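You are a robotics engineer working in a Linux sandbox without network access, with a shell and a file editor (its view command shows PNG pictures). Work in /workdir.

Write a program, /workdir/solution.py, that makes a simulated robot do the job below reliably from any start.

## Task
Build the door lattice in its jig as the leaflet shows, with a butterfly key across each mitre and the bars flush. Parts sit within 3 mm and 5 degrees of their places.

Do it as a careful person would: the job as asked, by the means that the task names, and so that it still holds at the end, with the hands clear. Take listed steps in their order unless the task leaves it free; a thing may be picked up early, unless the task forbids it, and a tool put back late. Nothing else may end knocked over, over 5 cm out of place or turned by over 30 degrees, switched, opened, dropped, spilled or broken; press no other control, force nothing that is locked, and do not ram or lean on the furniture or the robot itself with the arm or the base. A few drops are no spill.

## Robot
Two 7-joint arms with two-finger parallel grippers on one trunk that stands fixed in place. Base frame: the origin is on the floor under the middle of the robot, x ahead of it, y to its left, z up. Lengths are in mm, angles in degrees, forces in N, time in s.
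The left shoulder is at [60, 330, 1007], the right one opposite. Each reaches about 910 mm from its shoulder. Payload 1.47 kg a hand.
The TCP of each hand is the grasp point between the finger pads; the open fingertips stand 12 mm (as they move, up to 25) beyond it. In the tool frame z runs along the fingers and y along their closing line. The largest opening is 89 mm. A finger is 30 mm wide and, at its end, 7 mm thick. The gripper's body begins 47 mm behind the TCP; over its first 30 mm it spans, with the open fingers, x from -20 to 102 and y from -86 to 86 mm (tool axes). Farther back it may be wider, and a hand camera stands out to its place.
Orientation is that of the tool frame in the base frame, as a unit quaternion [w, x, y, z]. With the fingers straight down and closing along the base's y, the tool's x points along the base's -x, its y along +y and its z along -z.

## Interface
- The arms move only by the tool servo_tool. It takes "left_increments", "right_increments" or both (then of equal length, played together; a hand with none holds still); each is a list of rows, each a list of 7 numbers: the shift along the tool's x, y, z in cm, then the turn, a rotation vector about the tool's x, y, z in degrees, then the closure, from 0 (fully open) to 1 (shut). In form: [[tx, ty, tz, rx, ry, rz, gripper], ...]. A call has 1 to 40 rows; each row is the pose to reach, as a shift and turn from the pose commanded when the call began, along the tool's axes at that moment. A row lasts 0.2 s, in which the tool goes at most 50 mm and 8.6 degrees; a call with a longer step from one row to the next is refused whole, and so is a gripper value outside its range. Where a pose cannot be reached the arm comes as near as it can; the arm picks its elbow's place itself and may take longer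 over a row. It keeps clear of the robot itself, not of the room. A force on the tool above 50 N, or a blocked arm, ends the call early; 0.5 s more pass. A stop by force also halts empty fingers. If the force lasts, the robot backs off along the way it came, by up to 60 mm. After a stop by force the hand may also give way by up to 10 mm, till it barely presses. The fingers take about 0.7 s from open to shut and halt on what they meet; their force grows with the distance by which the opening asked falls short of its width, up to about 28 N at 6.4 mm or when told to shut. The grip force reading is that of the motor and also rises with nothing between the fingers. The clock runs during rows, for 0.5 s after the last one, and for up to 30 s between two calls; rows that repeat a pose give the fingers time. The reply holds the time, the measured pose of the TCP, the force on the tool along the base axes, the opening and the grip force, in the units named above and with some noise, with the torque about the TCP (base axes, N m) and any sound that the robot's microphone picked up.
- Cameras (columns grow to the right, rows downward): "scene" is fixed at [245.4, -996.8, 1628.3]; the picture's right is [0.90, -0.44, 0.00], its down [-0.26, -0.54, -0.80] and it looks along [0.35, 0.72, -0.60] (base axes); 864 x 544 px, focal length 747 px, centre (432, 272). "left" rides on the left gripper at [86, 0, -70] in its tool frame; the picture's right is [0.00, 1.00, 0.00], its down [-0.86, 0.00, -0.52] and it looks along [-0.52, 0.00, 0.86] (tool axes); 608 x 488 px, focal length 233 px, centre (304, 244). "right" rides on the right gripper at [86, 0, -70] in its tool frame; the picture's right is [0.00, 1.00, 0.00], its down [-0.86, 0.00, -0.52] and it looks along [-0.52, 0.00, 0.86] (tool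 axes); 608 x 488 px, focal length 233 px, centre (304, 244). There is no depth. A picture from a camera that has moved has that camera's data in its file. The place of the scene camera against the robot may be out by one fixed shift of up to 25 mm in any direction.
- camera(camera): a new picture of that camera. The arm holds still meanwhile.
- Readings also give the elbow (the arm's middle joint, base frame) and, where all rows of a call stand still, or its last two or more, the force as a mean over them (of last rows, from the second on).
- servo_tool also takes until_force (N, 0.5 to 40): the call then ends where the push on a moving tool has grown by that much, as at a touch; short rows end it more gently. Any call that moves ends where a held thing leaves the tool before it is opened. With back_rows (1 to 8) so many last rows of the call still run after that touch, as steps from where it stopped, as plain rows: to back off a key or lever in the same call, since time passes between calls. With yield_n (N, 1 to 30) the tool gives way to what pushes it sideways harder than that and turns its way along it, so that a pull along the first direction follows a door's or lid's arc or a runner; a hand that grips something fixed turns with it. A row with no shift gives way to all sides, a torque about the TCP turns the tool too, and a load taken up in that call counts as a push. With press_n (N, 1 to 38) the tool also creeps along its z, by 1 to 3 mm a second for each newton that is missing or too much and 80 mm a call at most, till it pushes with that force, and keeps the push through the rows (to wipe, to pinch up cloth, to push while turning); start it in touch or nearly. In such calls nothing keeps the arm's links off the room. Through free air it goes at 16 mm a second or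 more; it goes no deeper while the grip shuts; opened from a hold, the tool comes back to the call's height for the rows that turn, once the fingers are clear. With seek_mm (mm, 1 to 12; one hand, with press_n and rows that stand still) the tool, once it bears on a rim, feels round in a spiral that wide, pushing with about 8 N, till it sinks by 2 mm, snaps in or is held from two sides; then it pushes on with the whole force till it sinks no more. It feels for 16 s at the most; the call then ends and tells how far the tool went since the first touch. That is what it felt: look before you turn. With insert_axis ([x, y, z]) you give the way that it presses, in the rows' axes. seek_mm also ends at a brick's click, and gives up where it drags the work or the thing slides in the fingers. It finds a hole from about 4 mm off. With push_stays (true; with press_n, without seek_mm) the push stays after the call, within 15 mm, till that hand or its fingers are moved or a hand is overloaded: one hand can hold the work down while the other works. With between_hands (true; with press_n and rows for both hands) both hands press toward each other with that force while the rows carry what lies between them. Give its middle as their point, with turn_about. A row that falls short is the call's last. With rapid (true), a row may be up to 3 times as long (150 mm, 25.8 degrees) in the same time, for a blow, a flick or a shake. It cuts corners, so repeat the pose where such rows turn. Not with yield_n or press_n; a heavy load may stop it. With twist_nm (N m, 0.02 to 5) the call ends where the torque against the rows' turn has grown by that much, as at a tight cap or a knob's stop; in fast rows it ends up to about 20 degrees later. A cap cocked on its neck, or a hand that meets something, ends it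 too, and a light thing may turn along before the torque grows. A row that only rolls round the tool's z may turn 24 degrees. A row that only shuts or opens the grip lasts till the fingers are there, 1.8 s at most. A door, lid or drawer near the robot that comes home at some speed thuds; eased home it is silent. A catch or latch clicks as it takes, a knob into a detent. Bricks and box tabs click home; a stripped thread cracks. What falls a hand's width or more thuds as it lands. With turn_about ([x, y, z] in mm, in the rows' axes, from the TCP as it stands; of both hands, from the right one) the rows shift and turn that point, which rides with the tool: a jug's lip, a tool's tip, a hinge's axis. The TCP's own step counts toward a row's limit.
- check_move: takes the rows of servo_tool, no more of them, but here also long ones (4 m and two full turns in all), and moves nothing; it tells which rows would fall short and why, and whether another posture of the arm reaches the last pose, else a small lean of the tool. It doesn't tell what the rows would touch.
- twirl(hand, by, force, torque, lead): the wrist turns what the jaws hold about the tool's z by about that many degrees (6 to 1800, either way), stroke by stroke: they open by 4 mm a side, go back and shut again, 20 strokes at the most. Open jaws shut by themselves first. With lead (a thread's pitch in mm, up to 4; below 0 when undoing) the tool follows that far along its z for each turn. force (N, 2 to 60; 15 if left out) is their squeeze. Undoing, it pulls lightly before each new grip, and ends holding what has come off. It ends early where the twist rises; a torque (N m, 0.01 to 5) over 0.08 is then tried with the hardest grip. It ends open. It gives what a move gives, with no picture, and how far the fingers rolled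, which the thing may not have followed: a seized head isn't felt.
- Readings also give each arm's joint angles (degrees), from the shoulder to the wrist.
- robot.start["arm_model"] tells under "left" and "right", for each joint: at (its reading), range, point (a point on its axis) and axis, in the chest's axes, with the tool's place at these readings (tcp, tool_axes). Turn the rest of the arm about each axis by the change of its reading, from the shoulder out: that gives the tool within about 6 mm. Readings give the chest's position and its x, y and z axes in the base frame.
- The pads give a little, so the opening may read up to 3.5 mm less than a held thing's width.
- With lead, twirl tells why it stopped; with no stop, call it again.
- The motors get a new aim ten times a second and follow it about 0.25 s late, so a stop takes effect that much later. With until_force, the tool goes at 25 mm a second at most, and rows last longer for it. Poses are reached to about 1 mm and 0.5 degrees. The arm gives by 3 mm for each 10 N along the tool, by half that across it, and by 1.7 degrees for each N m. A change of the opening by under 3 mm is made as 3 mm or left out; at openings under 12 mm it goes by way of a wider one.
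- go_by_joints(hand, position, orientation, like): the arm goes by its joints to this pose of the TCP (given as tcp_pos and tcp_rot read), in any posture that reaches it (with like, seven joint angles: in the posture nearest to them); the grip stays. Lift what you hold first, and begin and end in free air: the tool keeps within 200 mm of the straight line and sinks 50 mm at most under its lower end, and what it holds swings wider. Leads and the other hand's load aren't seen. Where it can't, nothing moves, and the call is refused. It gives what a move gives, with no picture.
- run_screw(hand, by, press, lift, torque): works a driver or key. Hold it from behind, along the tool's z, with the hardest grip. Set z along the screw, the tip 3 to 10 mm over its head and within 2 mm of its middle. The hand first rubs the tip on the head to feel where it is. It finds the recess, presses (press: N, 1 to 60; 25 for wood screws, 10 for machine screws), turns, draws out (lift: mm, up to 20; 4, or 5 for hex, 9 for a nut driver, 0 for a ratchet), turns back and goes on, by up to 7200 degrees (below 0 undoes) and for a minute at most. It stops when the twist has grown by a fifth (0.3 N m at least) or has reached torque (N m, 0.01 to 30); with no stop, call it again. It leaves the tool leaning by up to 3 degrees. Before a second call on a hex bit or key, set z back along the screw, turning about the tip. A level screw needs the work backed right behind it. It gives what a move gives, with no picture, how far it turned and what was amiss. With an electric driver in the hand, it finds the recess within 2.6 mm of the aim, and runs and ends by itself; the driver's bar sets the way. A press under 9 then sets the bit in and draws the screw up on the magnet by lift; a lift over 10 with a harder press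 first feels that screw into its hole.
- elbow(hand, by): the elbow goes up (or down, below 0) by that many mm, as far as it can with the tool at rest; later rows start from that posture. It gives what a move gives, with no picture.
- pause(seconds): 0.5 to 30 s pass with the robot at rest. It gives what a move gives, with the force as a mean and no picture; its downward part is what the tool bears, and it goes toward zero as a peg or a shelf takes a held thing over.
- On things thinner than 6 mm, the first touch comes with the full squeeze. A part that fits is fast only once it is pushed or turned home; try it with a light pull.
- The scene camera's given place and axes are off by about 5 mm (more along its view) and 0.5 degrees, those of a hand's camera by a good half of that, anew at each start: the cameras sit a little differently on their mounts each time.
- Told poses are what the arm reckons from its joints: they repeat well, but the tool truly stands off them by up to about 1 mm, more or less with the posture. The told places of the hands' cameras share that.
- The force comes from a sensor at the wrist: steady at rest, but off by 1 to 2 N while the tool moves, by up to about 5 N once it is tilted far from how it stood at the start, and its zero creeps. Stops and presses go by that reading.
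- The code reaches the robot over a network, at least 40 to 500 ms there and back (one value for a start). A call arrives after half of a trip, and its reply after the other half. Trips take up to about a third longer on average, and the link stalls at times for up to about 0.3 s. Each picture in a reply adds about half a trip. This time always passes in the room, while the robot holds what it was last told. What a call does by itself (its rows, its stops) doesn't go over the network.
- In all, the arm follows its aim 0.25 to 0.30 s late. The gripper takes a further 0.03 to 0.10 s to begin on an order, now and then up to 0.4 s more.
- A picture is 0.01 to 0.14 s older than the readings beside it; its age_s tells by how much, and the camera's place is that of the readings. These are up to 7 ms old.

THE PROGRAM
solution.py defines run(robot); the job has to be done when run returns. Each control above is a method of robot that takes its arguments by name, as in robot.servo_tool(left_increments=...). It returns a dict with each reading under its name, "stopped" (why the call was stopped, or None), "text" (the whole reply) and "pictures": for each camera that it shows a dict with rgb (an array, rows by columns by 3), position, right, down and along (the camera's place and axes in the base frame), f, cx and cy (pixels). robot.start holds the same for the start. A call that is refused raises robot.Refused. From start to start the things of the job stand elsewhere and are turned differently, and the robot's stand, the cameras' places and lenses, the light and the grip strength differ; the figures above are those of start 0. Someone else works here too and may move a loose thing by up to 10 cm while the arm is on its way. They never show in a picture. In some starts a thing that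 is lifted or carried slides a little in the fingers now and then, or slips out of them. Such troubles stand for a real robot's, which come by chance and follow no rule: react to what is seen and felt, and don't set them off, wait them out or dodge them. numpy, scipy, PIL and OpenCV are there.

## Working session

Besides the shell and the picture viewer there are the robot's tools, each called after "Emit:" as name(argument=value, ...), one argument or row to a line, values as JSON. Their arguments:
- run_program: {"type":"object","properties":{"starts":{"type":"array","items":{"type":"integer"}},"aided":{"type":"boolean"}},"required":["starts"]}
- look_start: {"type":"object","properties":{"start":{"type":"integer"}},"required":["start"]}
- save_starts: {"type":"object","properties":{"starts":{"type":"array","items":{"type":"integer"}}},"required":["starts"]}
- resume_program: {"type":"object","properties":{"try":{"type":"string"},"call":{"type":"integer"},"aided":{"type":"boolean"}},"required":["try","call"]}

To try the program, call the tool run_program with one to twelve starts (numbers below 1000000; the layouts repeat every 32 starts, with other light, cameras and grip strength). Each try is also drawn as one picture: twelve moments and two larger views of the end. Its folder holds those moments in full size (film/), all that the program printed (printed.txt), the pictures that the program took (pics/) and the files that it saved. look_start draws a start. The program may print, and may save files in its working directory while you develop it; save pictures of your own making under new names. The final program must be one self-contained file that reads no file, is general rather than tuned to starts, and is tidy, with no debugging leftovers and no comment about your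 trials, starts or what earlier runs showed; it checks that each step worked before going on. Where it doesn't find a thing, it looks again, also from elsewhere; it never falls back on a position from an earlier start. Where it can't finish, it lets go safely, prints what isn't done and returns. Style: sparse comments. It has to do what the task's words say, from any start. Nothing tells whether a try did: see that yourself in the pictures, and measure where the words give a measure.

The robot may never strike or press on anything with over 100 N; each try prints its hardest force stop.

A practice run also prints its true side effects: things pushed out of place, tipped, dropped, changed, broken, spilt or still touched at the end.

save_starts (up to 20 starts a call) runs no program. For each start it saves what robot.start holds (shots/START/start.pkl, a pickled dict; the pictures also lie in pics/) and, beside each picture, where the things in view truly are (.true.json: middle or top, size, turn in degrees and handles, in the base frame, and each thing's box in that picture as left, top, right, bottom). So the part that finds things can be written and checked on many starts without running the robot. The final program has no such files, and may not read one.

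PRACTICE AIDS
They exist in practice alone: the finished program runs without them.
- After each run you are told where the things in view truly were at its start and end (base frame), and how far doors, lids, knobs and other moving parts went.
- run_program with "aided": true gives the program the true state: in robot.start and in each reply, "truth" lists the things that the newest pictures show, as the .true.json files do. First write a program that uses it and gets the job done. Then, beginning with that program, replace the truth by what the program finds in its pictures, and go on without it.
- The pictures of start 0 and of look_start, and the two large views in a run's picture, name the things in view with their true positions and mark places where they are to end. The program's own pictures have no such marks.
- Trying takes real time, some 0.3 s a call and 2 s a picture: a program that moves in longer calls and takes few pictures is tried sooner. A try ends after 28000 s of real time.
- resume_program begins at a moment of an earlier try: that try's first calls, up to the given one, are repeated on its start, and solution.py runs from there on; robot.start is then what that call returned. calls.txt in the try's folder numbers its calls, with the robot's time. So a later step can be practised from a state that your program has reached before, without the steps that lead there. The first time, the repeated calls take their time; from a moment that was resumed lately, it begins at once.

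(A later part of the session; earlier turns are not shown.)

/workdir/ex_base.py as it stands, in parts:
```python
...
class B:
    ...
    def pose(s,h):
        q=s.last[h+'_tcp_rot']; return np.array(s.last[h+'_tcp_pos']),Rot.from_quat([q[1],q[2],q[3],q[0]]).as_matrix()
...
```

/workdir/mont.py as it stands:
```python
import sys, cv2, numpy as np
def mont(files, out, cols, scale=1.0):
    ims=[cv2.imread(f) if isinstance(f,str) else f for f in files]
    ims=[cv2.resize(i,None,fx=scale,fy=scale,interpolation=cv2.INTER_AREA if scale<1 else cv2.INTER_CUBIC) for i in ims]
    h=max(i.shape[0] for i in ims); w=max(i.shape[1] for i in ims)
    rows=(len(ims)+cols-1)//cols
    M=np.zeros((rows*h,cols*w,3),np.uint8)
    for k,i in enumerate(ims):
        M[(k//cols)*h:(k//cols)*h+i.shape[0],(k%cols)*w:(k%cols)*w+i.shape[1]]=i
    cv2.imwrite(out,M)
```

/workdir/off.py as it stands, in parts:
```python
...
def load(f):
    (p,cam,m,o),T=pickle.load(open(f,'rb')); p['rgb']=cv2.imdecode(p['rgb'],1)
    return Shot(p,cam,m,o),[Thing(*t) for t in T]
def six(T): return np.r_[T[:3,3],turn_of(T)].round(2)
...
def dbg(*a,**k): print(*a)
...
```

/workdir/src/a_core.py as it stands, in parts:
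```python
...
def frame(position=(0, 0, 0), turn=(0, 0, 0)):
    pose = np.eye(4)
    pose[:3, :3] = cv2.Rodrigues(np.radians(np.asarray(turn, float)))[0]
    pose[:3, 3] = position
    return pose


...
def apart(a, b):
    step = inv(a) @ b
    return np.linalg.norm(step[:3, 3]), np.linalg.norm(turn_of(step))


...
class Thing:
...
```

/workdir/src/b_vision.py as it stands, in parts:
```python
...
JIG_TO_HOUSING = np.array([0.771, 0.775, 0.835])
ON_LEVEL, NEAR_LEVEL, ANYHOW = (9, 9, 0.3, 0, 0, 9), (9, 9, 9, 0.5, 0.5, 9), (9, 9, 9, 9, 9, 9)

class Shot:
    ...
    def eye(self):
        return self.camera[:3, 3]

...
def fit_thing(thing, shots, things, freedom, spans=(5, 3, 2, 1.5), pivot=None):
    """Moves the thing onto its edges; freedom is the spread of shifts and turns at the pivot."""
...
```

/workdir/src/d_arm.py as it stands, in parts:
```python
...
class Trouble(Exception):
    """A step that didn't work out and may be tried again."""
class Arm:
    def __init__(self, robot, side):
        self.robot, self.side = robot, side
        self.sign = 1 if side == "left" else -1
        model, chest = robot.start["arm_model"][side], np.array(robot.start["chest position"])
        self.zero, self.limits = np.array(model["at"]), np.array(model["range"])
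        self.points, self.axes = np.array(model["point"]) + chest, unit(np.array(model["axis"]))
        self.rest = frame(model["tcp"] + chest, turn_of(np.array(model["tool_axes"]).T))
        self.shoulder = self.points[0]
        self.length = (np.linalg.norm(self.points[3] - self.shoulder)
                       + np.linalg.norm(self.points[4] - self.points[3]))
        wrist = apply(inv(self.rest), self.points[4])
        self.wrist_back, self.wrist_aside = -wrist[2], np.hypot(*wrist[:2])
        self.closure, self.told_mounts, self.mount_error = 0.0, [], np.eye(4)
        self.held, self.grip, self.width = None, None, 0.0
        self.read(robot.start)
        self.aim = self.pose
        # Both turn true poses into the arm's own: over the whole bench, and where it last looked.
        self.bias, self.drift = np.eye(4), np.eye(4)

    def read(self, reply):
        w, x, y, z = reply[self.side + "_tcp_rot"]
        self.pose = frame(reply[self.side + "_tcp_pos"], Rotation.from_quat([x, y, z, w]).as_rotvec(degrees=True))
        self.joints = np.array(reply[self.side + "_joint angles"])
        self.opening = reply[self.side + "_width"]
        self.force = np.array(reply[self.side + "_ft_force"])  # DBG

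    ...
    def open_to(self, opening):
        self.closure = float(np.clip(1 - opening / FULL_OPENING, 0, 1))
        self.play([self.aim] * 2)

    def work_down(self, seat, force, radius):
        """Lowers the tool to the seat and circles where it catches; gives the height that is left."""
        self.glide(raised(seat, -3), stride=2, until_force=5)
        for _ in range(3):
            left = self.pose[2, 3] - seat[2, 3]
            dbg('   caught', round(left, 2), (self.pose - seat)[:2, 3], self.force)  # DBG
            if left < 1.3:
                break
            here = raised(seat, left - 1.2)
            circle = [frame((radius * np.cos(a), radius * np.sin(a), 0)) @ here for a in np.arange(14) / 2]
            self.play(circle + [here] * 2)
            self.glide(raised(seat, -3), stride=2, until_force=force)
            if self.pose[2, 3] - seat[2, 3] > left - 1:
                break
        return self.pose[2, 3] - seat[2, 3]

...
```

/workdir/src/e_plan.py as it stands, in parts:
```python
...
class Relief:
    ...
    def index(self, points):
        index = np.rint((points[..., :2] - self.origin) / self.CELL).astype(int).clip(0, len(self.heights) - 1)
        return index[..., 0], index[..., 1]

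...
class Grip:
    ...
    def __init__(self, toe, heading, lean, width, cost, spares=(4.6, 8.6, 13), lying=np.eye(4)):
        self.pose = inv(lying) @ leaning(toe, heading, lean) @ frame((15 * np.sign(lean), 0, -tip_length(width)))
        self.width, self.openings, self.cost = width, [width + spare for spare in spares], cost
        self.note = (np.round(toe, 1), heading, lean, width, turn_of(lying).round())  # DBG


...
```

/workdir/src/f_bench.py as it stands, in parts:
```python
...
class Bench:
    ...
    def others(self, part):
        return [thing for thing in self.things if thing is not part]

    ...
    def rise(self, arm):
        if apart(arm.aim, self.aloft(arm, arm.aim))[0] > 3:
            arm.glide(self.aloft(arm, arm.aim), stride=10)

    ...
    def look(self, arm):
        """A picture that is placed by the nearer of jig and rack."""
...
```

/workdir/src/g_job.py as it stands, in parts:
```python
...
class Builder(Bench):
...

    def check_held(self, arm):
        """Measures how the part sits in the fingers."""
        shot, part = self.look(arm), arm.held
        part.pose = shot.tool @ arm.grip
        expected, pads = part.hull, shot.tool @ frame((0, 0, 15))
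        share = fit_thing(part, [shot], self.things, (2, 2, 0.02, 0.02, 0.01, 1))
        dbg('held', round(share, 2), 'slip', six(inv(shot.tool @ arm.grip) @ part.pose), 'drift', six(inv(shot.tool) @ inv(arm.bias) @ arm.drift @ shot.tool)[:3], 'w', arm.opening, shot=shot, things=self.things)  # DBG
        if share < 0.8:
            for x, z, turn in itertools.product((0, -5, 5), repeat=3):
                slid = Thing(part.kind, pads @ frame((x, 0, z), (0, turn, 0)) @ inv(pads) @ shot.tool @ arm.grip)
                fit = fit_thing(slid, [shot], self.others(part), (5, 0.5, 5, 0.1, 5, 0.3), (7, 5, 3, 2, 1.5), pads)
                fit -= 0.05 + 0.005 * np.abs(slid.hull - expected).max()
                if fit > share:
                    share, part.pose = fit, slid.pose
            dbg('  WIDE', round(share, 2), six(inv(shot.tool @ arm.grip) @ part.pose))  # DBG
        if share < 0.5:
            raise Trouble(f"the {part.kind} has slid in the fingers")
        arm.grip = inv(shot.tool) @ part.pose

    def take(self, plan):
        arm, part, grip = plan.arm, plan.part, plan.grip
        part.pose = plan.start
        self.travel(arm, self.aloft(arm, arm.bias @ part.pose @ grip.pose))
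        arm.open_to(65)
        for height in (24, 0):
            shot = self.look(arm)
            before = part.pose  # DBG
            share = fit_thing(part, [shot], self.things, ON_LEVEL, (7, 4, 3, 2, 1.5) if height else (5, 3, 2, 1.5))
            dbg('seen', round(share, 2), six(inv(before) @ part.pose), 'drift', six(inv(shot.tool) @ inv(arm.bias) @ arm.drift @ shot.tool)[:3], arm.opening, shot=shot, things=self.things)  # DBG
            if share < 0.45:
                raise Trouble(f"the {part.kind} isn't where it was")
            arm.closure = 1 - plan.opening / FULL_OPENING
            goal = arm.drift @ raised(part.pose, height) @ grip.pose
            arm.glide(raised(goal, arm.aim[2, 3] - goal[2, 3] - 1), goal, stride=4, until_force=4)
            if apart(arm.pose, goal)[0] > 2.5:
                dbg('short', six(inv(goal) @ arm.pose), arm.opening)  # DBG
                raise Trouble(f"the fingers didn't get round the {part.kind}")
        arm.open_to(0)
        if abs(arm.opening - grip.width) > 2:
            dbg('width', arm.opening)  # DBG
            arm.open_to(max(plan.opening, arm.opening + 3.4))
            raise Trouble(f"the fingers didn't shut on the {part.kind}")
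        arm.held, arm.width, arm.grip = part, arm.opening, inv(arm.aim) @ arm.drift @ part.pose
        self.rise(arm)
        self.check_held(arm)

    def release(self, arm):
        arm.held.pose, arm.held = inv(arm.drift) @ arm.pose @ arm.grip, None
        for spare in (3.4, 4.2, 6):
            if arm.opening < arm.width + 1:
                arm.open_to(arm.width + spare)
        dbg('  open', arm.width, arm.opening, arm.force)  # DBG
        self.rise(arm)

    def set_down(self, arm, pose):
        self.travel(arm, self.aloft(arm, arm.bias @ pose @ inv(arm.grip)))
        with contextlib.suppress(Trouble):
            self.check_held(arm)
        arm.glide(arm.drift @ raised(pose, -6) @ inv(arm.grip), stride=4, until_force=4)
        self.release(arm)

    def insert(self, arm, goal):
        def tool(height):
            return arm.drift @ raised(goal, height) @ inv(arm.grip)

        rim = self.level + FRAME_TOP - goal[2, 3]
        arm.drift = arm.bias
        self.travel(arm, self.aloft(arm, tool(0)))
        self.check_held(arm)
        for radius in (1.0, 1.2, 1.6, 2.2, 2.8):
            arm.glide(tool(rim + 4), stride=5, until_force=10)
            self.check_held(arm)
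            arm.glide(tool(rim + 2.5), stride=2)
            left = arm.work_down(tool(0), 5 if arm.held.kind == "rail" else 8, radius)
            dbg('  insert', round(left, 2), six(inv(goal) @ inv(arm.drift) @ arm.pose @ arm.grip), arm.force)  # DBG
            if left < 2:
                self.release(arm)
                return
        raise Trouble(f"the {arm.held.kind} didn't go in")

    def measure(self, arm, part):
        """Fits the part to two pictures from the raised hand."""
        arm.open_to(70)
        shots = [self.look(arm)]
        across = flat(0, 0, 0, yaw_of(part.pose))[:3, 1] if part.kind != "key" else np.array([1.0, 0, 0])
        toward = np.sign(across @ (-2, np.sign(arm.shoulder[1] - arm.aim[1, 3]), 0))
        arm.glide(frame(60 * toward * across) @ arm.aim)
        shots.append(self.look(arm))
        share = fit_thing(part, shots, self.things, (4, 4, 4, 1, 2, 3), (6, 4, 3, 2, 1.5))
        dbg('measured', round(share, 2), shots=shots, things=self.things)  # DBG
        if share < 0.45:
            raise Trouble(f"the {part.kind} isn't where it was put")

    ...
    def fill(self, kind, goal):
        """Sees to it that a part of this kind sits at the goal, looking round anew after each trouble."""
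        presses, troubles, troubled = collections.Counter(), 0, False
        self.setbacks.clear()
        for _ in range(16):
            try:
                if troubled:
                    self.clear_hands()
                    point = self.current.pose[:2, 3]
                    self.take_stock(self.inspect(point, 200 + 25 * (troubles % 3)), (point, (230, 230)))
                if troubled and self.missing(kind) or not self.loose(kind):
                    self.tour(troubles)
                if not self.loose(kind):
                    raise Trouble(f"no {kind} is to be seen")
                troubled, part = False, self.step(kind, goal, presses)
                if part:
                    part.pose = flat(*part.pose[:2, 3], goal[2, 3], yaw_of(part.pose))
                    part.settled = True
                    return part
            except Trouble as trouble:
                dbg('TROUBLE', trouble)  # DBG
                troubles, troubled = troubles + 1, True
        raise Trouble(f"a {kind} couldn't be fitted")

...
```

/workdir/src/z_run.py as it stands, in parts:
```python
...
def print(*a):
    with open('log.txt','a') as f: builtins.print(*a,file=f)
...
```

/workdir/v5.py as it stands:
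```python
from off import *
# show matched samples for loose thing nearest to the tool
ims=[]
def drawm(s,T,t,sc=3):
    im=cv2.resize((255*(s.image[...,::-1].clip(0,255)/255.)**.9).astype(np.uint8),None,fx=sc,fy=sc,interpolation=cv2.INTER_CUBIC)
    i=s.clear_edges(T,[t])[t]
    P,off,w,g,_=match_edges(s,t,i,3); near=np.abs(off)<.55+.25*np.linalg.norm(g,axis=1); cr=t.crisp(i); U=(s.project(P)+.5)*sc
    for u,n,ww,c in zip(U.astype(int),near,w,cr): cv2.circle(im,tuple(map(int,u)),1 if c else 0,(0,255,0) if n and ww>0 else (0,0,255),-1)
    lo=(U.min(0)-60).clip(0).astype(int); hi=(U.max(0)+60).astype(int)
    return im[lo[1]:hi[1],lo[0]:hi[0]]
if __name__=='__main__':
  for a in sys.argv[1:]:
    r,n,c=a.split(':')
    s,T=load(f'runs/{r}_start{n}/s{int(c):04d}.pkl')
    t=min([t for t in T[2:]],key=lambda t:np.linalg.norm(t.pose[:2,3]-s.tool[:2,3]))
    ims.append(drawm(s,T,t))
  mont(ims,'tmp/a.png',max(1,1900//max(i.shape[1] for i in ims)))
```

View /workdir/tmp/a.png

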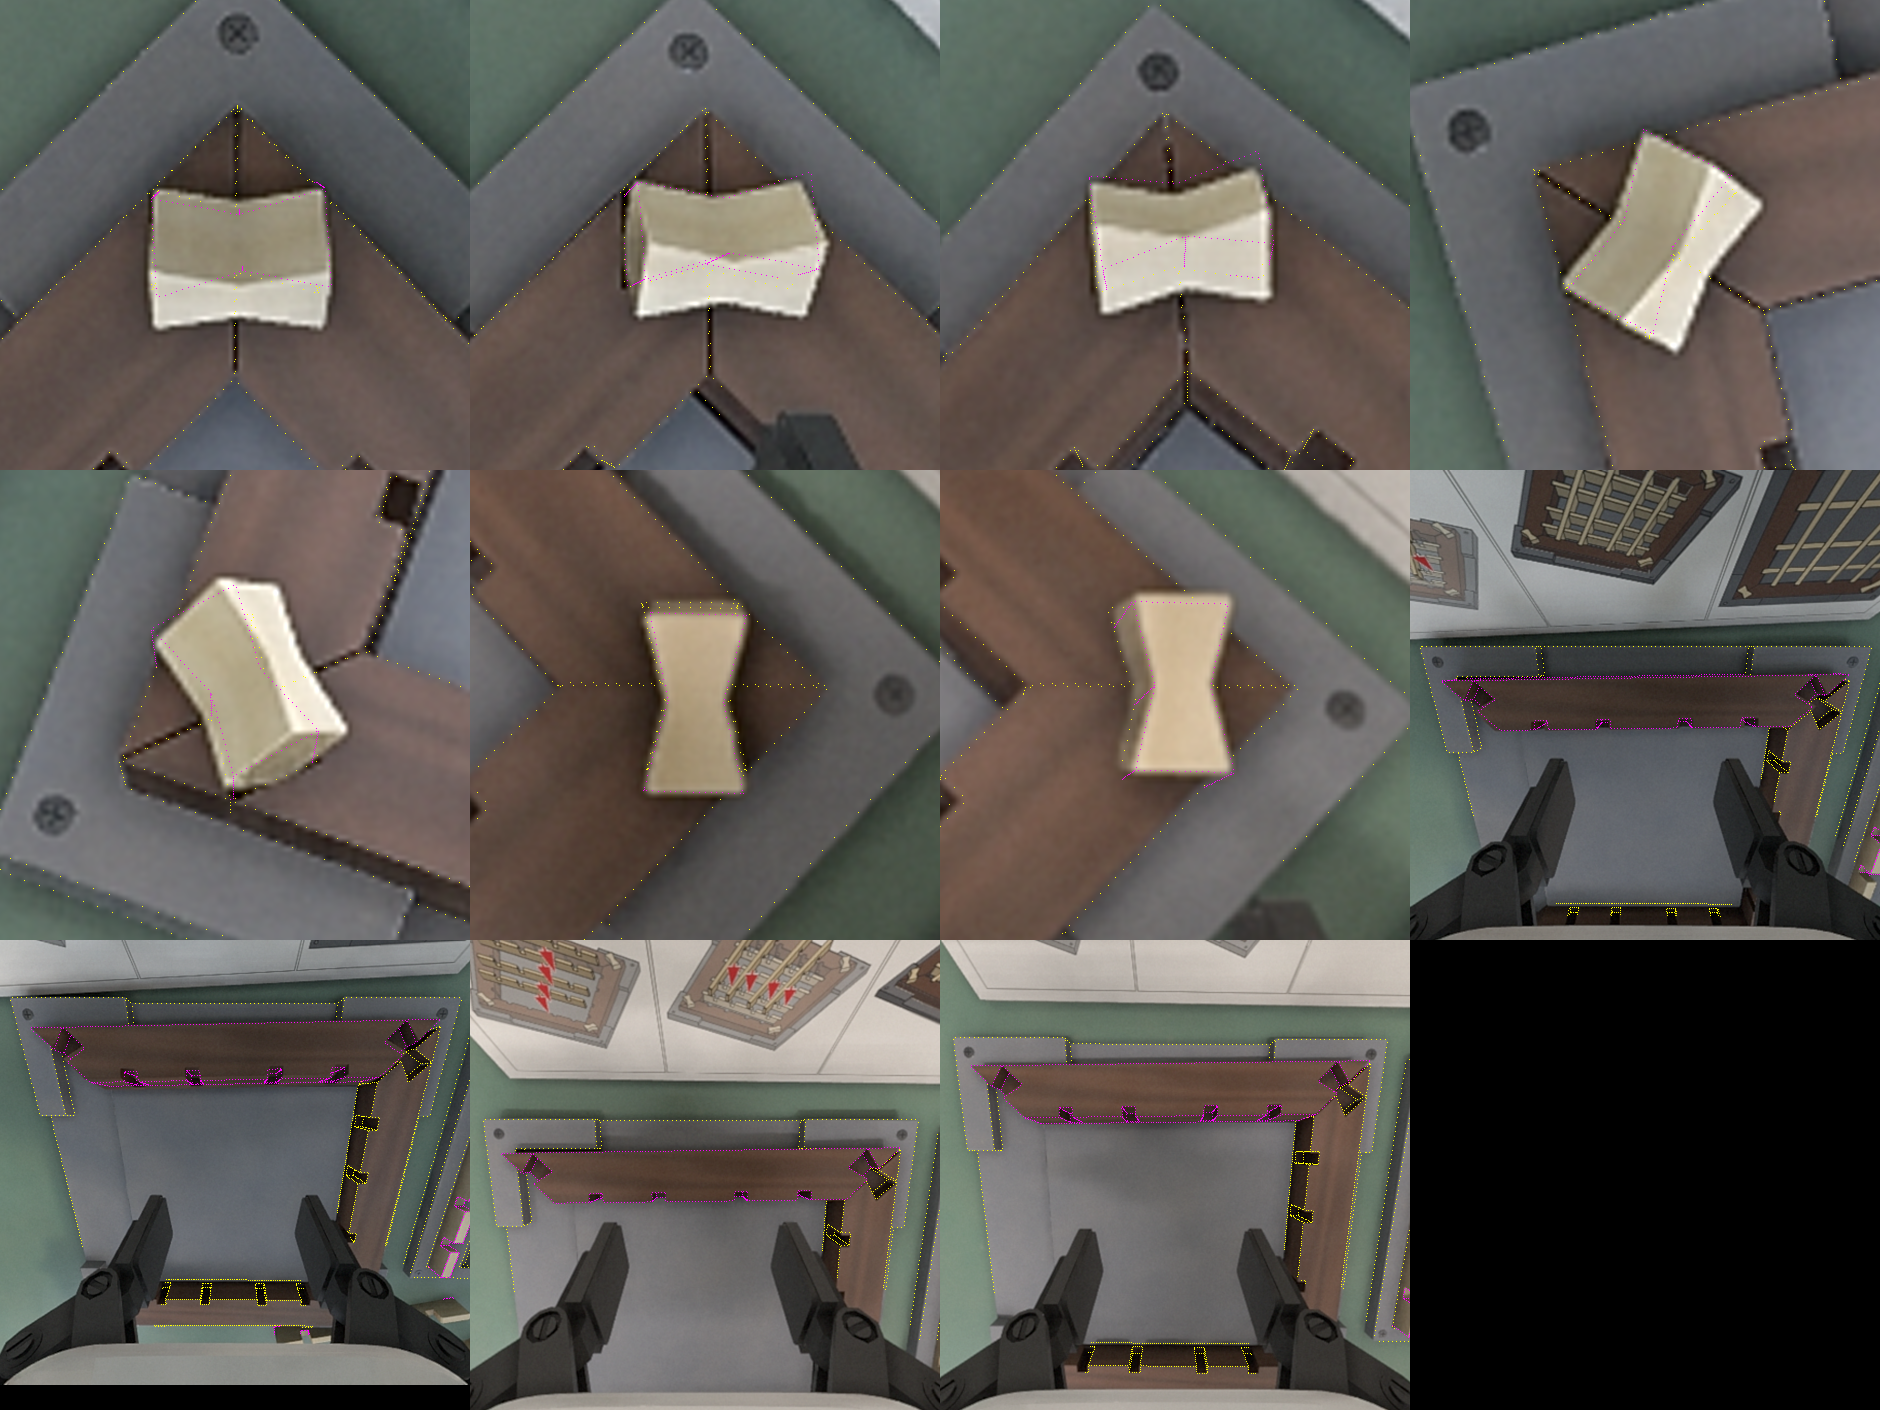

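```bash
cd /workdir && cat > st.py <<'EOF'
import sys,glob,re
for d in sorted(sum([glob.glob(f'runs/{r}_*') for r in sys.argv[1:]],[]),key=lambda d:(d[:8],int(d.split('start')[1]))):
    out=[];cur=''
    for l in open(d+'/log.txt'):
        w=l.split()
        if len(w)<2: continue
        if w[1]=='#####': out.append(cur); cur=f'{w[0]:>4} '+''.join(x[0] for x in w[2:])+':'
        elif w[1]=='==': m=re.search(r'\]\), (-?\d+), (-?\d+), ([\d.]+)',l); cur+=f" <{'L' if ' left (' in l else 'R'}{m[2]},{m[3]}>"
        elif w[1]=='held' and float(w[2])<.8: cur+=f' h{w[2]}@{w[0]}'
        elif w[1]=='seen' and float(w[2])<.8: cur+=f' s{w[2]}@{w[0]}'
        elif w[1]=='WIDE': cur+=f' W{w[2]}'
        elif w[1]=='loosen': cur+=f' o{w[2]}'
        elif w[1]=='caught': cur+=f' {float(w[2]):.1f}'
        elif w[1]=='insert': cur+=f'={float(w[2]):.1f}'
        elif w[1]=='measured' and float(w[2])<.8: cur+=f' m{w[2]}@{w[0]}'
        elif w[1]=='OFFSETS': cur+=f' ({float(w[2]):.1f},{float(w[3]):.1f})'
        elif w[1]=='pressed': cur+=' PRESS'
        elif w[1]=='SOUND': cur+=' '+w[-1].upper()
        elif w[1]=='TROUBLE': cur+=f" !{w[0]}:{' '.join(w[-4:])}!"
        elif w[1]=='FINAL':
            v=re.findall(r'-?\d+\.\d*',l)
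            if float(v[0])<.7 or float(v[1])>1.6 or float(v[2])>1.2: cur+=' F:'+' '.join(w[2:])
        elif w[0]=='DONE': cur+=' '+l.strip()
    out.append(cur)
    print(d,'' if 'DONE' in cur else 'FAILED'); print(' | '.join(o.strip()[:900] for o in out[1:]))
EOF
python st.py 020 | grep -A1 -E "start(1|13|15|6|0) " | cut -c1-2500
```

```text
runs/020_start0 FAILED
85 nr: <L20,32> !100:out of the fingers! <L20,32> 0.3=0.3 (0.6,0.1) | 136 rr: <L30,32> -0.5=-0.5 (0.7,0.3) | 163 fr: <L26,43.3> 0.4=0.4 (0.3,0.2) | 186 lr: <L20,32> -0.2=-0.2 (0.5,-0.2) | 207 flk: <L40,15.6> -1.0=-1.0 (0.5,-0.3) | 233 frk: <R40,15.6> 0.8=0.8 (0.6,0.3) | 266 nlk: <R20,15.6> h0.64@281 W0.64 h0.69@283 W0.73 7.1=7.0 h0.64@289 W0.64 6.8=6.5 6.7=6.3 h0.45@301 W0.53 3.3=3.0 h0.24@307 W0.48 !307:slid in the fingers! h0.5@312 W0.62 <L20,27.7> 3.2 -2.8=-2.8 (1.1,0.6) | 355 nrk: <R30,27.7> h0.77@370 W0.86 2.8=2.4 2.6=2.6 2.7=2.7 2.6=2.4 3.3=2.9 !400:key didn't go in! h0.79@405 W0.89 <R20,27.7> h0.77@433 W0.92 3.3 1.9=2.2 2.7=2.2 3.1 -2.6=-2.6 (0.5,0.2) | 459 lb1: <L25,42.9> h0.67@478 W0.93 -0.1=-0.1 m0.2@486 !486:where it was put! !496:it can be taken! !507:it can be taken! !519:it can be taken! !532:it can be taken! !545:it can be taken! !557:it can be taken! !569:it can be taken! !582:it can be taken! !594:it can be taken! !607:it can be taken! !620:it can be taken! !632:it can be taken! !645:it can be taken! !657:it can be taken! !669:it can be taken!
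runs/020_start1 
80 nr: <L20,32> 4.2 0.1=0.1 (0.3,0.1) | 108 rr: <L30,32> -0.3=-0.3 (0.4,0.3) | 133 fr: <L18,43.3> h0.46@144 W0.95 h0.08@148 W0.8 h0.4@150 W0.87 -0.0=-0.0 m0.34@158 !158:where it was put! <L14,31.3> 1.0=1.0 m0.33@195 !195:where it was put! (10.4,9.1) <L40,32> <L14,43.3> 0.0=0.0 m0.12@252 !252:where it was put! <L22,31.3> h0.62@311 W0.62 18.3 13.8 12.7=12.6 h0.56@321 W0.56 18.5 17.5 15.7=14.7 h0.31@331 W0.52 11.3 10.3=10.4 h0.1@339 W0.47 !339:slid in the fingers! h0.15@343 W0.49 <L26,31.3> 1.1=1.1 (3.1,7.5) 9.2 PRESS (0.5,0.1) | 429 lr: <L20,32> -0.6=-0.6 (0.4,-0.2) | 457 flk: <L30,27.7> W0.93 3.0=2.0 2.3=2.1 2.0=1.7 m0.44@493 !493:where it was put! (9.9,11.0) <L30,27.7> h0.27@516 W0.95 h0.02@518 W0.94 6.7 0.9=0.9 (0.4,0.5) | 528 frk: <R20,15.6> h0.73@549 W0.9 12.1 10.9=11.0 h0.0@557 W0.91 10.5 3.0=2.9 3.4=2.9 3.6=3.1 4.0=3.3 !581:key didn't go in! h0.67@587 W0.94 <L40,27.7> 6.8 1.0=1.0 (0.9,0.1) | 631 nlk: <R20,27.7> -0.3=-0.3 m0.77@660 (0.7,0.3) | 660 nrk: <R20,27.7> 0.2=0.2 (0.8,0.7) | 684 lb1: <L40,8> -0.6=-0.6 (0.9,0.0) | 711 lb2: <R30,8> 7.4=6.7 8.7 0.4=0.4 (1.0,-0.1) | 747 lb3: <R20,8> 0.4=0.4 (1.0,-0.2) | 771 lb4: <R20,8> h0.79@783 W0.88 -0.4=-0.4 (1.1,0.0) | 793 ub1: <R20,8> 7.1 -0.4=-0.4 (0.3,0.1) | 818 ub2: <R20,8> -0.9=-0.9 (0.6,-0.2) | 841 ub3: <R20,8> -0.7=-0.7 (0.6,-0.2) | 862 ub4: <R20,8> -0.3=-0.3 (0.7,0.0) F:near rail 0.96 [1.77 1.59] F:lower bar 3 0.96 [0.72 1.45] DONE 932 1458.7
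--
runs/020_start6 FAILED
88 nr: <L20,32> 0.5=0.5 (0.4,0.1) | 113 rr: <L40,32> 0.2=0.2 (0.9,0.1) | 140 fr: <L20,32> <R26,43.3> s0.07@164 !164:isn't where it was! <R22,43.3> -0.3=-0.3 (3.8,2.9) 12.3 10.8 PRESS (1.1,0.9) | 221 lr: <L20,32> 11.3 2.7=2.4 2.1 -0.9=-0.9 (0.9,-0.6) | 260 flk: <L40,15.6> 5.7 -1.5=-1.5 (0.7,0.7) | 285 frk: <R40,15.6> h0.76@307 W0.77 4.6 2.7 1.3=0.4 m0.74@323 (2.7,1.9) 13.1 10.4 PRESS (0.8,0.1) | 340 nlk: <R20,27.7> -0.7=-0.7 (0.3,0.2) | 363 nrk: <R20,27.7> 5.5 -0.5=-0.5 (0.7,0.5) | 388 lb1: <R25,42.9> 16.4 -0.5=-0.5 m0.15@413 !413:where it was put! !424:it can be taken! !435:it can be taken! !447:it can be taken! !460:it can be taken! !471:it can be taken! !483:it can be taken! !496:it can be taken! !508:it can be taken! !520:it can be taken! !532:it can be taken! !544:it can be taken! !556:it can be taken! !569:it can be taken! !581:it can be taken! !593:it can be taken!
--
runs/020_start13 
84 nr: <L20,32> 0.3=0.3 (0.6,0.3) | 112 rr: <L10,32> 0.4=0.4 (0.7,-0.0) | 135 fr: <L14,43.3> h0.74@146 W0.74 h0.69@148 W0.69 0.3=0.3 m0.24@156 !156:where it was put! <L18,31.3> h0.46@178 W0.95 h0.79@184 W0.83 0.6=0.6 (0.5,0.4) | 192 lr: <L20,32> -0.1=-0.1 (0.7,-0.3) | 213 flk: <L20,27.7> 7.8 0.9=0.9 (0.6,0.7) | 238 frk: <L30,27.7> 6.2 0.9=0.9 (0.6,0.5) | 263 nlk: <L20,27.7> -0.0=-0.0 (0.3,-0.3) | 287 nrk: <R20,27.7> -0.6=-0.6 (0.7,-1.1) | 311 lb1: <L30,8> 16.7 0.2=0.2 (1.1,-0.3) | 343 lb2: <R30,8> -1.0=-1.0 (1.3,-0.3) | 370 lb3: <R20,8> -0.7=-0.7 (0.6,0.8) | 393 lb4: <R20,8> 0.0=0.0 (0.9,-0.2) | 415 ub1: <R30,8> 16.1 -0.2=-0.2 (0.5,0.7) | 442 ub2: <R30,8> 7.8 -0.1=-0.1 (0.6,0.2) | 467 ub3: <R20,8> 0.4=0.4 (0.6,0.3) | 488 ub4: <R20,8> 0.2=0.2 (1.0,0.3) DONE 525 799.1
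--
runs/020_start15 
79 nr: <L20,32> -0.0=-0.0 (0.7,0.2) | 104 rr: <L10,32> -0.1=-0.1 (0.6,0.1) | 127 fr: <L20,32> 0.1=0.1 (0.6,0.6) | 152 lr: <L20,32> 0.1=0.1 (0.8,-0.2) | 179 flk: <R20,27.7> 0.8=0.8 (0.7,0.8) | 204 frk: <R20,27.7> 0.1=0.1 (0.7,-0.3) | 227 nlk: <L10,27.7> h0.78@245 W0.89 4.7 3.2 -2.5=-2.5 (0.8,-0.1) | 257 nrk: <R10,27.7> h0.75@269 W0.84 h0.71@271 W0.86 0.5=0.5 (0.1,0.4) | 281 lb1: <R20,8> 0.2=0.2 (0.9,-0.3) | 303 lb2: <R20,8> -0.3=-0.3 (1.0,-0.1) | 326 lb3: <R20,8> 0.1=0.1 (1.1,0.3) | 348 lb4: <L20,8> -0.4=-0.4 (0.6,-0.5) | 375 ub1: <R20,8> 7.5 -0.6=-0.6 (0.7,-0.3) | 404 ub2: <R20,8> -0.6=-0.6 (0.6,-0.2) | 427 ub3: <R20,8> -1.0=-1.0 (0.4,0.4) | 450 ub4: <R20,8> -0.3=-0.3 (0.1,-0.2) F:far rail 0.97 [0.82 1.28] DONE 489 682.8
```

```bash
cd /workdir && python - <<'EOF'
import re
def sub(f,a,b):
    s=open(f).read(); assert s.count(a)==1,(f,a,s.count(a)); open(f,'w').write(s.replace(a,b))
sub('src/d_arm.py','''        self.opening = reply[self.side + "_width"]
''','''        self.opening, self.squeeze = reply[self.side + "_width"], reply[self.side + "_grasp_force"]
''')
sub('src/d_arm.py','''    def work_down(''','''    def let_go(self, snug):
        """Opens the fingers a little; in a snug grip, not so far that their backs jam in the notches."""
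        for spare in (1.9, 2.4, 2.2, 1.6, 2.7, 1.1) * 4 if snug else (4.4, 6):
            self.open_to(self.width + spare)
            if snug: dbg('loosen', round(self.opening - self.width, 1), spare, self.squeeze)  # DBG
            if self.squeeze < 1 and 0.25 < self.opening - self.width < (2.45 if snug else 9):
                return
            self.open_to(0)
        raise Trouble("the fingers don't come free")

    def work_down(''')
sub('src/e_plan.py','''        self.width, self.openings, self.cost = width, [width + spare for spare in spares], cost
''','''        self.width, self.openings, self.cost = width, [width + spare for spare in spares], cost
        self.snug = spares[0] < 3
''')
s=open('src/g_job.py').read()
a=s.index('    def check_held'); b=s.index('    def take(')
s=s[:a]+'''    def check_held(self, arm):
        """Measures how the part sits in the fingers; a great change has to show clearly to be believed."""
        shot, part = self.look(arm), arm.held
        expected, pads, fits = shot.tool @ arm.grip, shot.tool @ frame((0, 0, 15)), []

        def consider(slide, doubt, *method):
            seen = Thing(part.kind, pads @ slide @ inv(pads) @ expected)
            share = fit_thing(seen, [shot], self.others(part), *method)
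            fits.append((share - doubt - 0.008 * sum(apart(seen.pose, expected)), share, seen.pose))

        consider(np.eye(4), 0.0, IN_PLANE, (2, 1.5, 1.5))
        consider(np.eye(4), 0.02, IN_PLANE)
        best = max(fits, key=lambda fit: fit[0]); part.pose = best[2]  # DBG
        dbg('held', round(best[1], 2), 'slip', six(inv(expected) @ part.pose), 'drift', six(inv(shot.tool) @ inv(arm.bias) @ arm.drift @ shot.tool)[:3], 'w', arm.opening, np.round([f[1] for f in fits], 2), shot=shot, things=self.things)  # DBG
        if max(fit[1] for fit in fits) < 0.72:
            for x, z, turn in itertools.product((0, -5, 5), repeat=3):
                consider(frame((x, 0, z), (0, turn, 0)), 0.15, (5, 1, 5, 3, 5, 3), (7, 5, 3, 2, 1.5), pads)
        _, share, part.pose = max(fits, key=lambda fit: fit[0])
        if len(fits) > 2: dbg('  WIDE', round(share, 2), six(inv(expected) @ part.pose))  # DBG
        if share < 0.5:
            raise Trouble(f"the {part.kind} has slid in the fingers")
        arm.grip = inv(shot.tool) @ part.pose

'''+s[b:]
a=s.index('    def release'); b=s.index('    def set_down(')
s=s[:a]+'''    def release(self, arm):
        arm.held.pose, arm.held = inv(arm.drift) @ arm.pose @ arm.grip, None
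        arm.let_go(arm.snug)
        dbg('  open', arm.width, arm.opening, arm.force)  # DBG
        self.rise(arm)

'''+s[b:]
open('src/g_job.py','w').write(s)
sub('src/g_job.py','''        arm.held, arm.width, arm.grip = part, arm.opening, inv(arm.aim) @ arm.drift @ part.pose
''','''        arm.held, arm.width, arm.snug = part, arm.opening, grip.snug
        arm.grip = inv(arm.aim) @ arm.drift @ part.pose
''')
sub('src/g_job.py','''5 if arm.held.kind == "rail" else 8, radius)''','''8 if arm.held.kind in BARS else 5, radius)''')
sub('src/g_job.py','''            if left < 2:
''','''            if left < 2 + radius:
''')
sub('src/g_job.py','''        arm.open_to(70)
        shots = [self.look(arm)]''','''        shots = [self.look(arm)]''')
sub('src/g_job.py','''        if share < 0.45:
            raise Trouble(f"the {part.kind} isn't where it was put")''','''        if share < 0.45:
            arm.held = part
            raise Trouble(f"the {part.kind} isn't where it was put")''')
sub('src/b_vision.py','''ON_LEVEL, NEAR_LEVEL, ANYHOW =''','''IN_PLANE = (2, 2, 0.02, 0.02, 0.01, 1)
ON_LEVEL, NEAR_LEVEL, ANYHOW =''')
sub('src/d_arm.py','''self.held, self.grip, self.width = None, None, 0.0''','''self.held, self.grip, self.width, self.snug = None, None, 0.0, False''')
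sub('src/d_arm.py','''    def let_go(self, snug):''','''    def let_go(self):''')
s=open('src/d_arm.py').read(); s=s.replace('if snug','if self.snug'); open('src/d_arm.py','w').write(s)
sub('src/g_job.py','arm.let_go(arm.snug)','arm.let_go()')
sub('src/g_job.py','''        for _ in range(16):
''','''        for _ in range(16):
            if troubles > 5: break  # DBG
''')
EOF
cat > ed.py <<'EOF'
def sub(f,a,b):
    f='src/'+f; s=open(f).read(); assert s.count(a)==1,(f,a,s.count(a)); open(f,'w').write(s.replace(a,b))
def cut(f,a,b,new):
    f='src/'+f; s=open(f).read(); i=s.index(a); j=s.index(b,i) if b else len(s); open(f,'w').write(s[:i]+new+s[j:])
EOF
cat > t7.py <<'EOF'
from off import *
for a in sys.argv[1:]:
    r,n,c=a.split(':')
    s,T=load(f'runs/{r}_start{n}/s{int(c):04d}.pkl')
    t=min([t for t in T if not t.settled],key=lambda t:np.linalg.norm(t.pose[:3,3]-s.tool[:3,3]))
    b=Builder(FakeRobot); b.things=T; b.look=lambda arm:s; arm=b.arms[0]; arm.held=t; arm.grip=inv(s.tool)@t.pose
    t0=time.time(); print(a)
    try: b.check_held(arm)
    except Trouble as e: print(e)
    print('   ',round(time.time()-t0,1),'s')
EOF
sh mk.sh; OMP_NUM_THREADS=1 python t7.py 020:0:281 020:0:283 020:1:549 020:15:271 020:13:148 020:1:144 020:1:516 020:1:518 020:0:478 020:22:212 020:8:156 020:8:197
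```

```text
020:0:281
held 0.67 slip [ 0.15  0.09  0.    0.    0.   -0.31] drift [ 0.  0. -0.] w 88.8 [0.67 0.4 ]
  WIDE 0.67 [ 0.15  0.09  0.    0.    0.   -0.31]
    0.3 s
020:0:283
held 0.86 slip [-0.02  0.01  0.   -0.    0.   -0.2 ] drift [-0. -0.  0.] w 88.8 [0.86 0.86]
    0.0 s
020:1:549
held 0.73 slip [-0.02 -0.01  0.    0.    0.    0.06] drift [0. 0. 0.] w 88.8 [0.73 0.73]
    0.0 s
020:15:271
held 0.74 slip [ 0.02 -0.   -0.   -0.    0.    0.02] drift [0. 0. 0.] w 88.8 [0.72 0.74]
    0.0 s
020:13:148
held 0.69 slip [ 0.  0. -0. -0.  0. -0.] drift [ 0. -0. -0.] w 88.8 [0.69 0.69]
  WIDE 0.69 [ 0.  0. -0. -0.  0. -0.]
    1.7 s
020:1:144
held 0.52 slip [-0.11 -0.04  0.    0.   -0.    0.02] drift [-0. -0.  0.] w 88.8 [0.52 0.46]
  WIDE 1.0 [ 0.21  1.2  -0.12  0.24  0.06 -0.04]
    0.5 s
020:1:516
held 0.51 slip [ 0.11  0.15 -0.    0.    0.    0.21] drift [ 0. -0.  0.] w 88.8 [0.22 0.51]
  WIDE 1.0 [-0.79 -2.14  1.5  -1.23  0.56 -0.46]
    0.2 s
020:1:518
held 0.16 slip [ 0.22  0.05  0.   -0.    0.    0.14] drift [-0.  0.  0.] w 88.8 [0.16 0.02]
  WIDE 1.0 [-0.18 -1.74  0.44 -0.15  0.09 -0.21]
    0.2 s
020:0:478
held 0.67 slip [ 0.01 -0.   -0.    0.   -0.    0.  ] drift [-0.  0.  0.] w 88.8 [0.67 0.67]
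  WIDE 1.0 [-1.66 -1.04 -2.92  0.42  0.36 -0.15]
    0.5 s
020:22:212
held 0.18 slip [-0.07 -0.02 -0.   -0.   -0.    0.04] drift [ 0. -0.  0.] w 88.8 [0.18 0.2 ]
  WIDE 0.89 [ 0.14 -1.82  1.52 -7.38  0.22  0.09]
    1.0 s
020:8:156
held 0.75 slip [-0.02 -0.   -0.   -0.    0.    0.  ] drift [0. 0. 0.] w 88.8 [0.72 0.75]
    0.0 s
020:8:197
held 0.35 slip [ 0.5   0.01  0.   -0.   -0.    0.1 ] drift [-0.  0.  0.] w 88.8 [0.35 0.12]
  WIDE 1.0 [-0.01 -0.13 -4.56 -0.47  0.16 -0.03]
    0.7 s
```

```bash
cd /workdir && grep -E "^(459|46[0-9]|47[0-9]|48[0-1]) " runs/020_start0/log.txt | cut -c1-150; echo; grep -E "^(13[7-9]|14[0-9]|15[0-9]|16[01]|17[89]|18[0-9]|19[0-9]|20[0-5]) " runs/020_start8/log.txt | cut -c1-150; cat > t8.py <<'EOF'
from off import *
from v5 import drawm
s,T=load('runs/020_start0/s0281.pkl')
t=min([t for t in T if not t.settled],key=lambda t:np.linalg.norm(t.pose[:3,3]-s.tool[:3,3]))
s0,T0=load('runs/020_start0/s0277.pkl'); t0=T0[T.index(t)]
exp=s.tool@inv(s0.tool)@t0.pose; pads=s.tool@frame((0,0,15)); R=[]
for a,b,c in itertools.product((0,-8,8),repeat=3):
    t.pose=pads@frame((0,0,0),(a,b,c))@inv(pads)@exp
    sh=fit_thing(t,[s],T,(5,1,5,5,5,5),(7,5,3,2,1.5),pads); R.append((sh,t.pose,(a,b,c)))
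R.sort(key=lambda r:-r[0]); ims=[]
for sh,p,k in R[:8]:
    print(round(sh,2),k,six(inv(exp)@p),six(inv(pads)@p@inv(exp)@pads)); t.pose=p; ims.append(drawm(s,T,t,5))
mont(ims,'tmp/a.png',4)
EOF
python t8.py
```

```text
459 measured 1.0
459 OFFSETS 0.45 0.23 [ 0.01  0.22  0.15 -0.2   0.21 -0.58]
459 ##### lower bar 1
459 == lower bar left (array([ 0. , -2. , 10.3]), 90, 25, 42.9, array([0., 0., 0.])) 45.3 9.7 [545.44 101.84 740.37   0.    -0.   -88.09] [787.3   80.
467 seen 1.0 [ 0.28 -0.22 -0.03  0.    0.    0.01] drift [ 0.23 -0.41 -0.25] 64.7
469 seen 1.0 [ 0.01  0.05 -0.12  0.    0.   -0.01] drift [ 0.36 -0.38  0.02] 44.8
473 held 0.95 slip [ 0.64  0.33  0.    0.    0.   -0.14] drift [ 0.31 -0.37  0.13] w 43.1
476 held 0.8 slip [ 1.2   1.06 -0.    0.    0.    0.19] drift [0.44 0.07 0.08] w 43.1
478 held 0.67 slip [ 0.04  0.01 -0.    0.   -0.    0.01] drift [ 0.54 -0.09  0.34] w 43.1
478   WIDE 0.93 [-1.6  -0.96 -2.9   0.67  0.11 -0.05]
480    caught -0.07 [ 0.17 -0.3 ] [-0.5 -0.5  2.6]
480   insert -0.07 [ 0.31  0.1  -0.07 -0.1  -0.01  0.01] [-0.5 -0.5  2.6]
481   open 43.1 45.9 [-0.3 -0.8 -0.3]

137 inspect [654.98 509.59 754.97]
137 gone rail [ 655.51  512.47  781.37    0.19   -0.29 -178.7 ] [0.05 0.15 0.34]
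137 found rail 1.0 [ 657.15  509.57  740.12    0.     -0.   -178.67]
137 == rail left (array([ 0. , 39.7,  4.3]), -90, 18, 43.3, array([0., 0., 0.])) 45.3 12.0 [ 657.15  509.57  740.12    0.     -0.   -178.67] [671.2  -
143 seen 0.99 [-0.24  0.42 -0.05 -0.    0.   -0.05] drift [0. 0. 0.] 64.8
145 seen 1.0 [ 0.41 -0.04  0.01  0.    0.    0.  ] drift [-0.  0.  0.] 45.0
149 held 0.32 slip [-0.35 -1.15 -0.    0.    0.    0.04] drift [0. 0. 0.] w 43.1
149   WIDE 0.82 [-0.24  0.26  0.23  0.34  0.05  0.03]
156 held 0.76 slip [-0.52 -0.86  0.   -0.    0.   -0.01] drift [-0.04  0.51 -0.23] w 43.1
156   WIDE 0.89 [ 0.07  0.87 -1.52  3.39 -0.01 -0.05]
158 held 0.95 slip [0.06 0.06 0.   0.   0.   0.03] drift [ 0.37  0.46 -0.41] w 43.1
160    caught 0.04 [-0.16  0.34] [-0.2  0.6  3. ]
160   insert 0.04 [-0.17  0.33  0.06 -0.04  0.01 -0.01] [-0.2  0.6  3. ]
161   open 43.1 45.9 [-0.4  0.7  0.4]
178 inspect [672.29 -77.05 754.97]
178 gone rail [672.43 -81.   746.09  -0.11  -0.3   -0.06] [0.36 0.1  0.43]
178 anyhow rail 0.99 [ 602.3  -125.3   754.2    14.25    6.53   52.5 ] [0.99 0.99 0.69 0.62 0.59 0.57]
178 == rail right (array([-10.9,   0. ,   5. ]), 0, 20, 32, array([0., 0., 0.])) 45 3.1 [ 602.3  -125.3   754.2    14.25    6.53   52.5 ] [671.2  -79.
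184 seen 0.99 [-0.24 -0.11 -0.08  0.    0.    0.  ] drift [ 0.05 -0.2  -0.21] 64.8
186 seen 0.99 [0.1  0.06 0.   0.   0.01 0.02] drift [-0.05 -0.03 -0.01] 45.0
190 held 0.99 slip [-0.08 -0.29  0.08  0.    0.02  0.07] drift [ 0.32 -0.24 -0.59] w 31.9
195 held 0.99 slip [-0.02  0.06 -0.   -0.    0.    0.  ] drift [-0.33  0.08 -0.11] w 31.9
197 held 0.12 slip [-0.01  0.01 -0.   -0.    0.   -0.01] drift [-0.1   0.2  -0.23] w 31.9
197   WIDE 0.93 [ 0.01  0.04 -4.75  0.01  0.01 -0.04]
199    caught -0.03 [0.13 0.17] [-1.7 -0.8  2.3]
199   insert -0.03 [ 0.22  0.17 -0.02 -0.03 -0.14  0.18] [-1.7 -0.8  2.3]
200   open 31.9 35.6 [-0.3 -0.5  0.4]
205 measured 0.88
205 OFFSETS 0.79 -0.38 [ 0.56  0.35 -0.63  0.1   0.1   0.09]
205 ##### far rail
205 == rail left (array([ 0. , 39.7,  4.3]), -90, 18, 43.3, array([0., 0., 0.])) 45.3 12.1 [ 619.19  339.26  739.91    0.     -0.   -170.56] [780.03  
0.87 (0, 8, 8) [ 0.14 -0.71 -2.02  1.51 -1.14 -8.68] [-1.02  0.62  1.87 -1.55  1.15  8.67]
0.8 (0, 0, 8) [-0.25 -0.79 -2.57  1.26 -0.39 -8.53] [-1.24  0.63  2.31 -1.73  0.39  8.45]
0.8 (-8, 0, 8) [-0.09 -1.24 -1.98 -0.45 -0.28 -8.08] [-0.81  0.39  1.84 -3.19  0.28  7.44]
0.8 (8, 0, 0) [-0.28 -0.8  -2.59  1.46 -0.21 -8.11] [-1.22  0.77  2.32 -1.4   0.21  8.12]
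0.8 (8, 0, 8) [-0.48 -0.42 -3.31  2.74 -0.44 -8.91] [-1.78  0.86  2.92 -0.47  0.44  9.31]
0.8 (8, 8, 8) [ 0.   -0.32 -2.58  3.11 -1.27 -9.09] [-1.45  0.87  2.34 -0.19  1.27  9.6 ]
0.73 (-8, 8, 8) [ 0.24 -1.18 -1.54 -0.3  -1.01 -8.31] [-0.67  0.35  1.49 -3.13  1.01  7.71]
0.7 (-8, -8, 8) [ 1.1  -3.33  7.15 -4.29  2.5  -6.77] [ 4.65  1.02 -6.   -6.34 -2.5   4.89]
```

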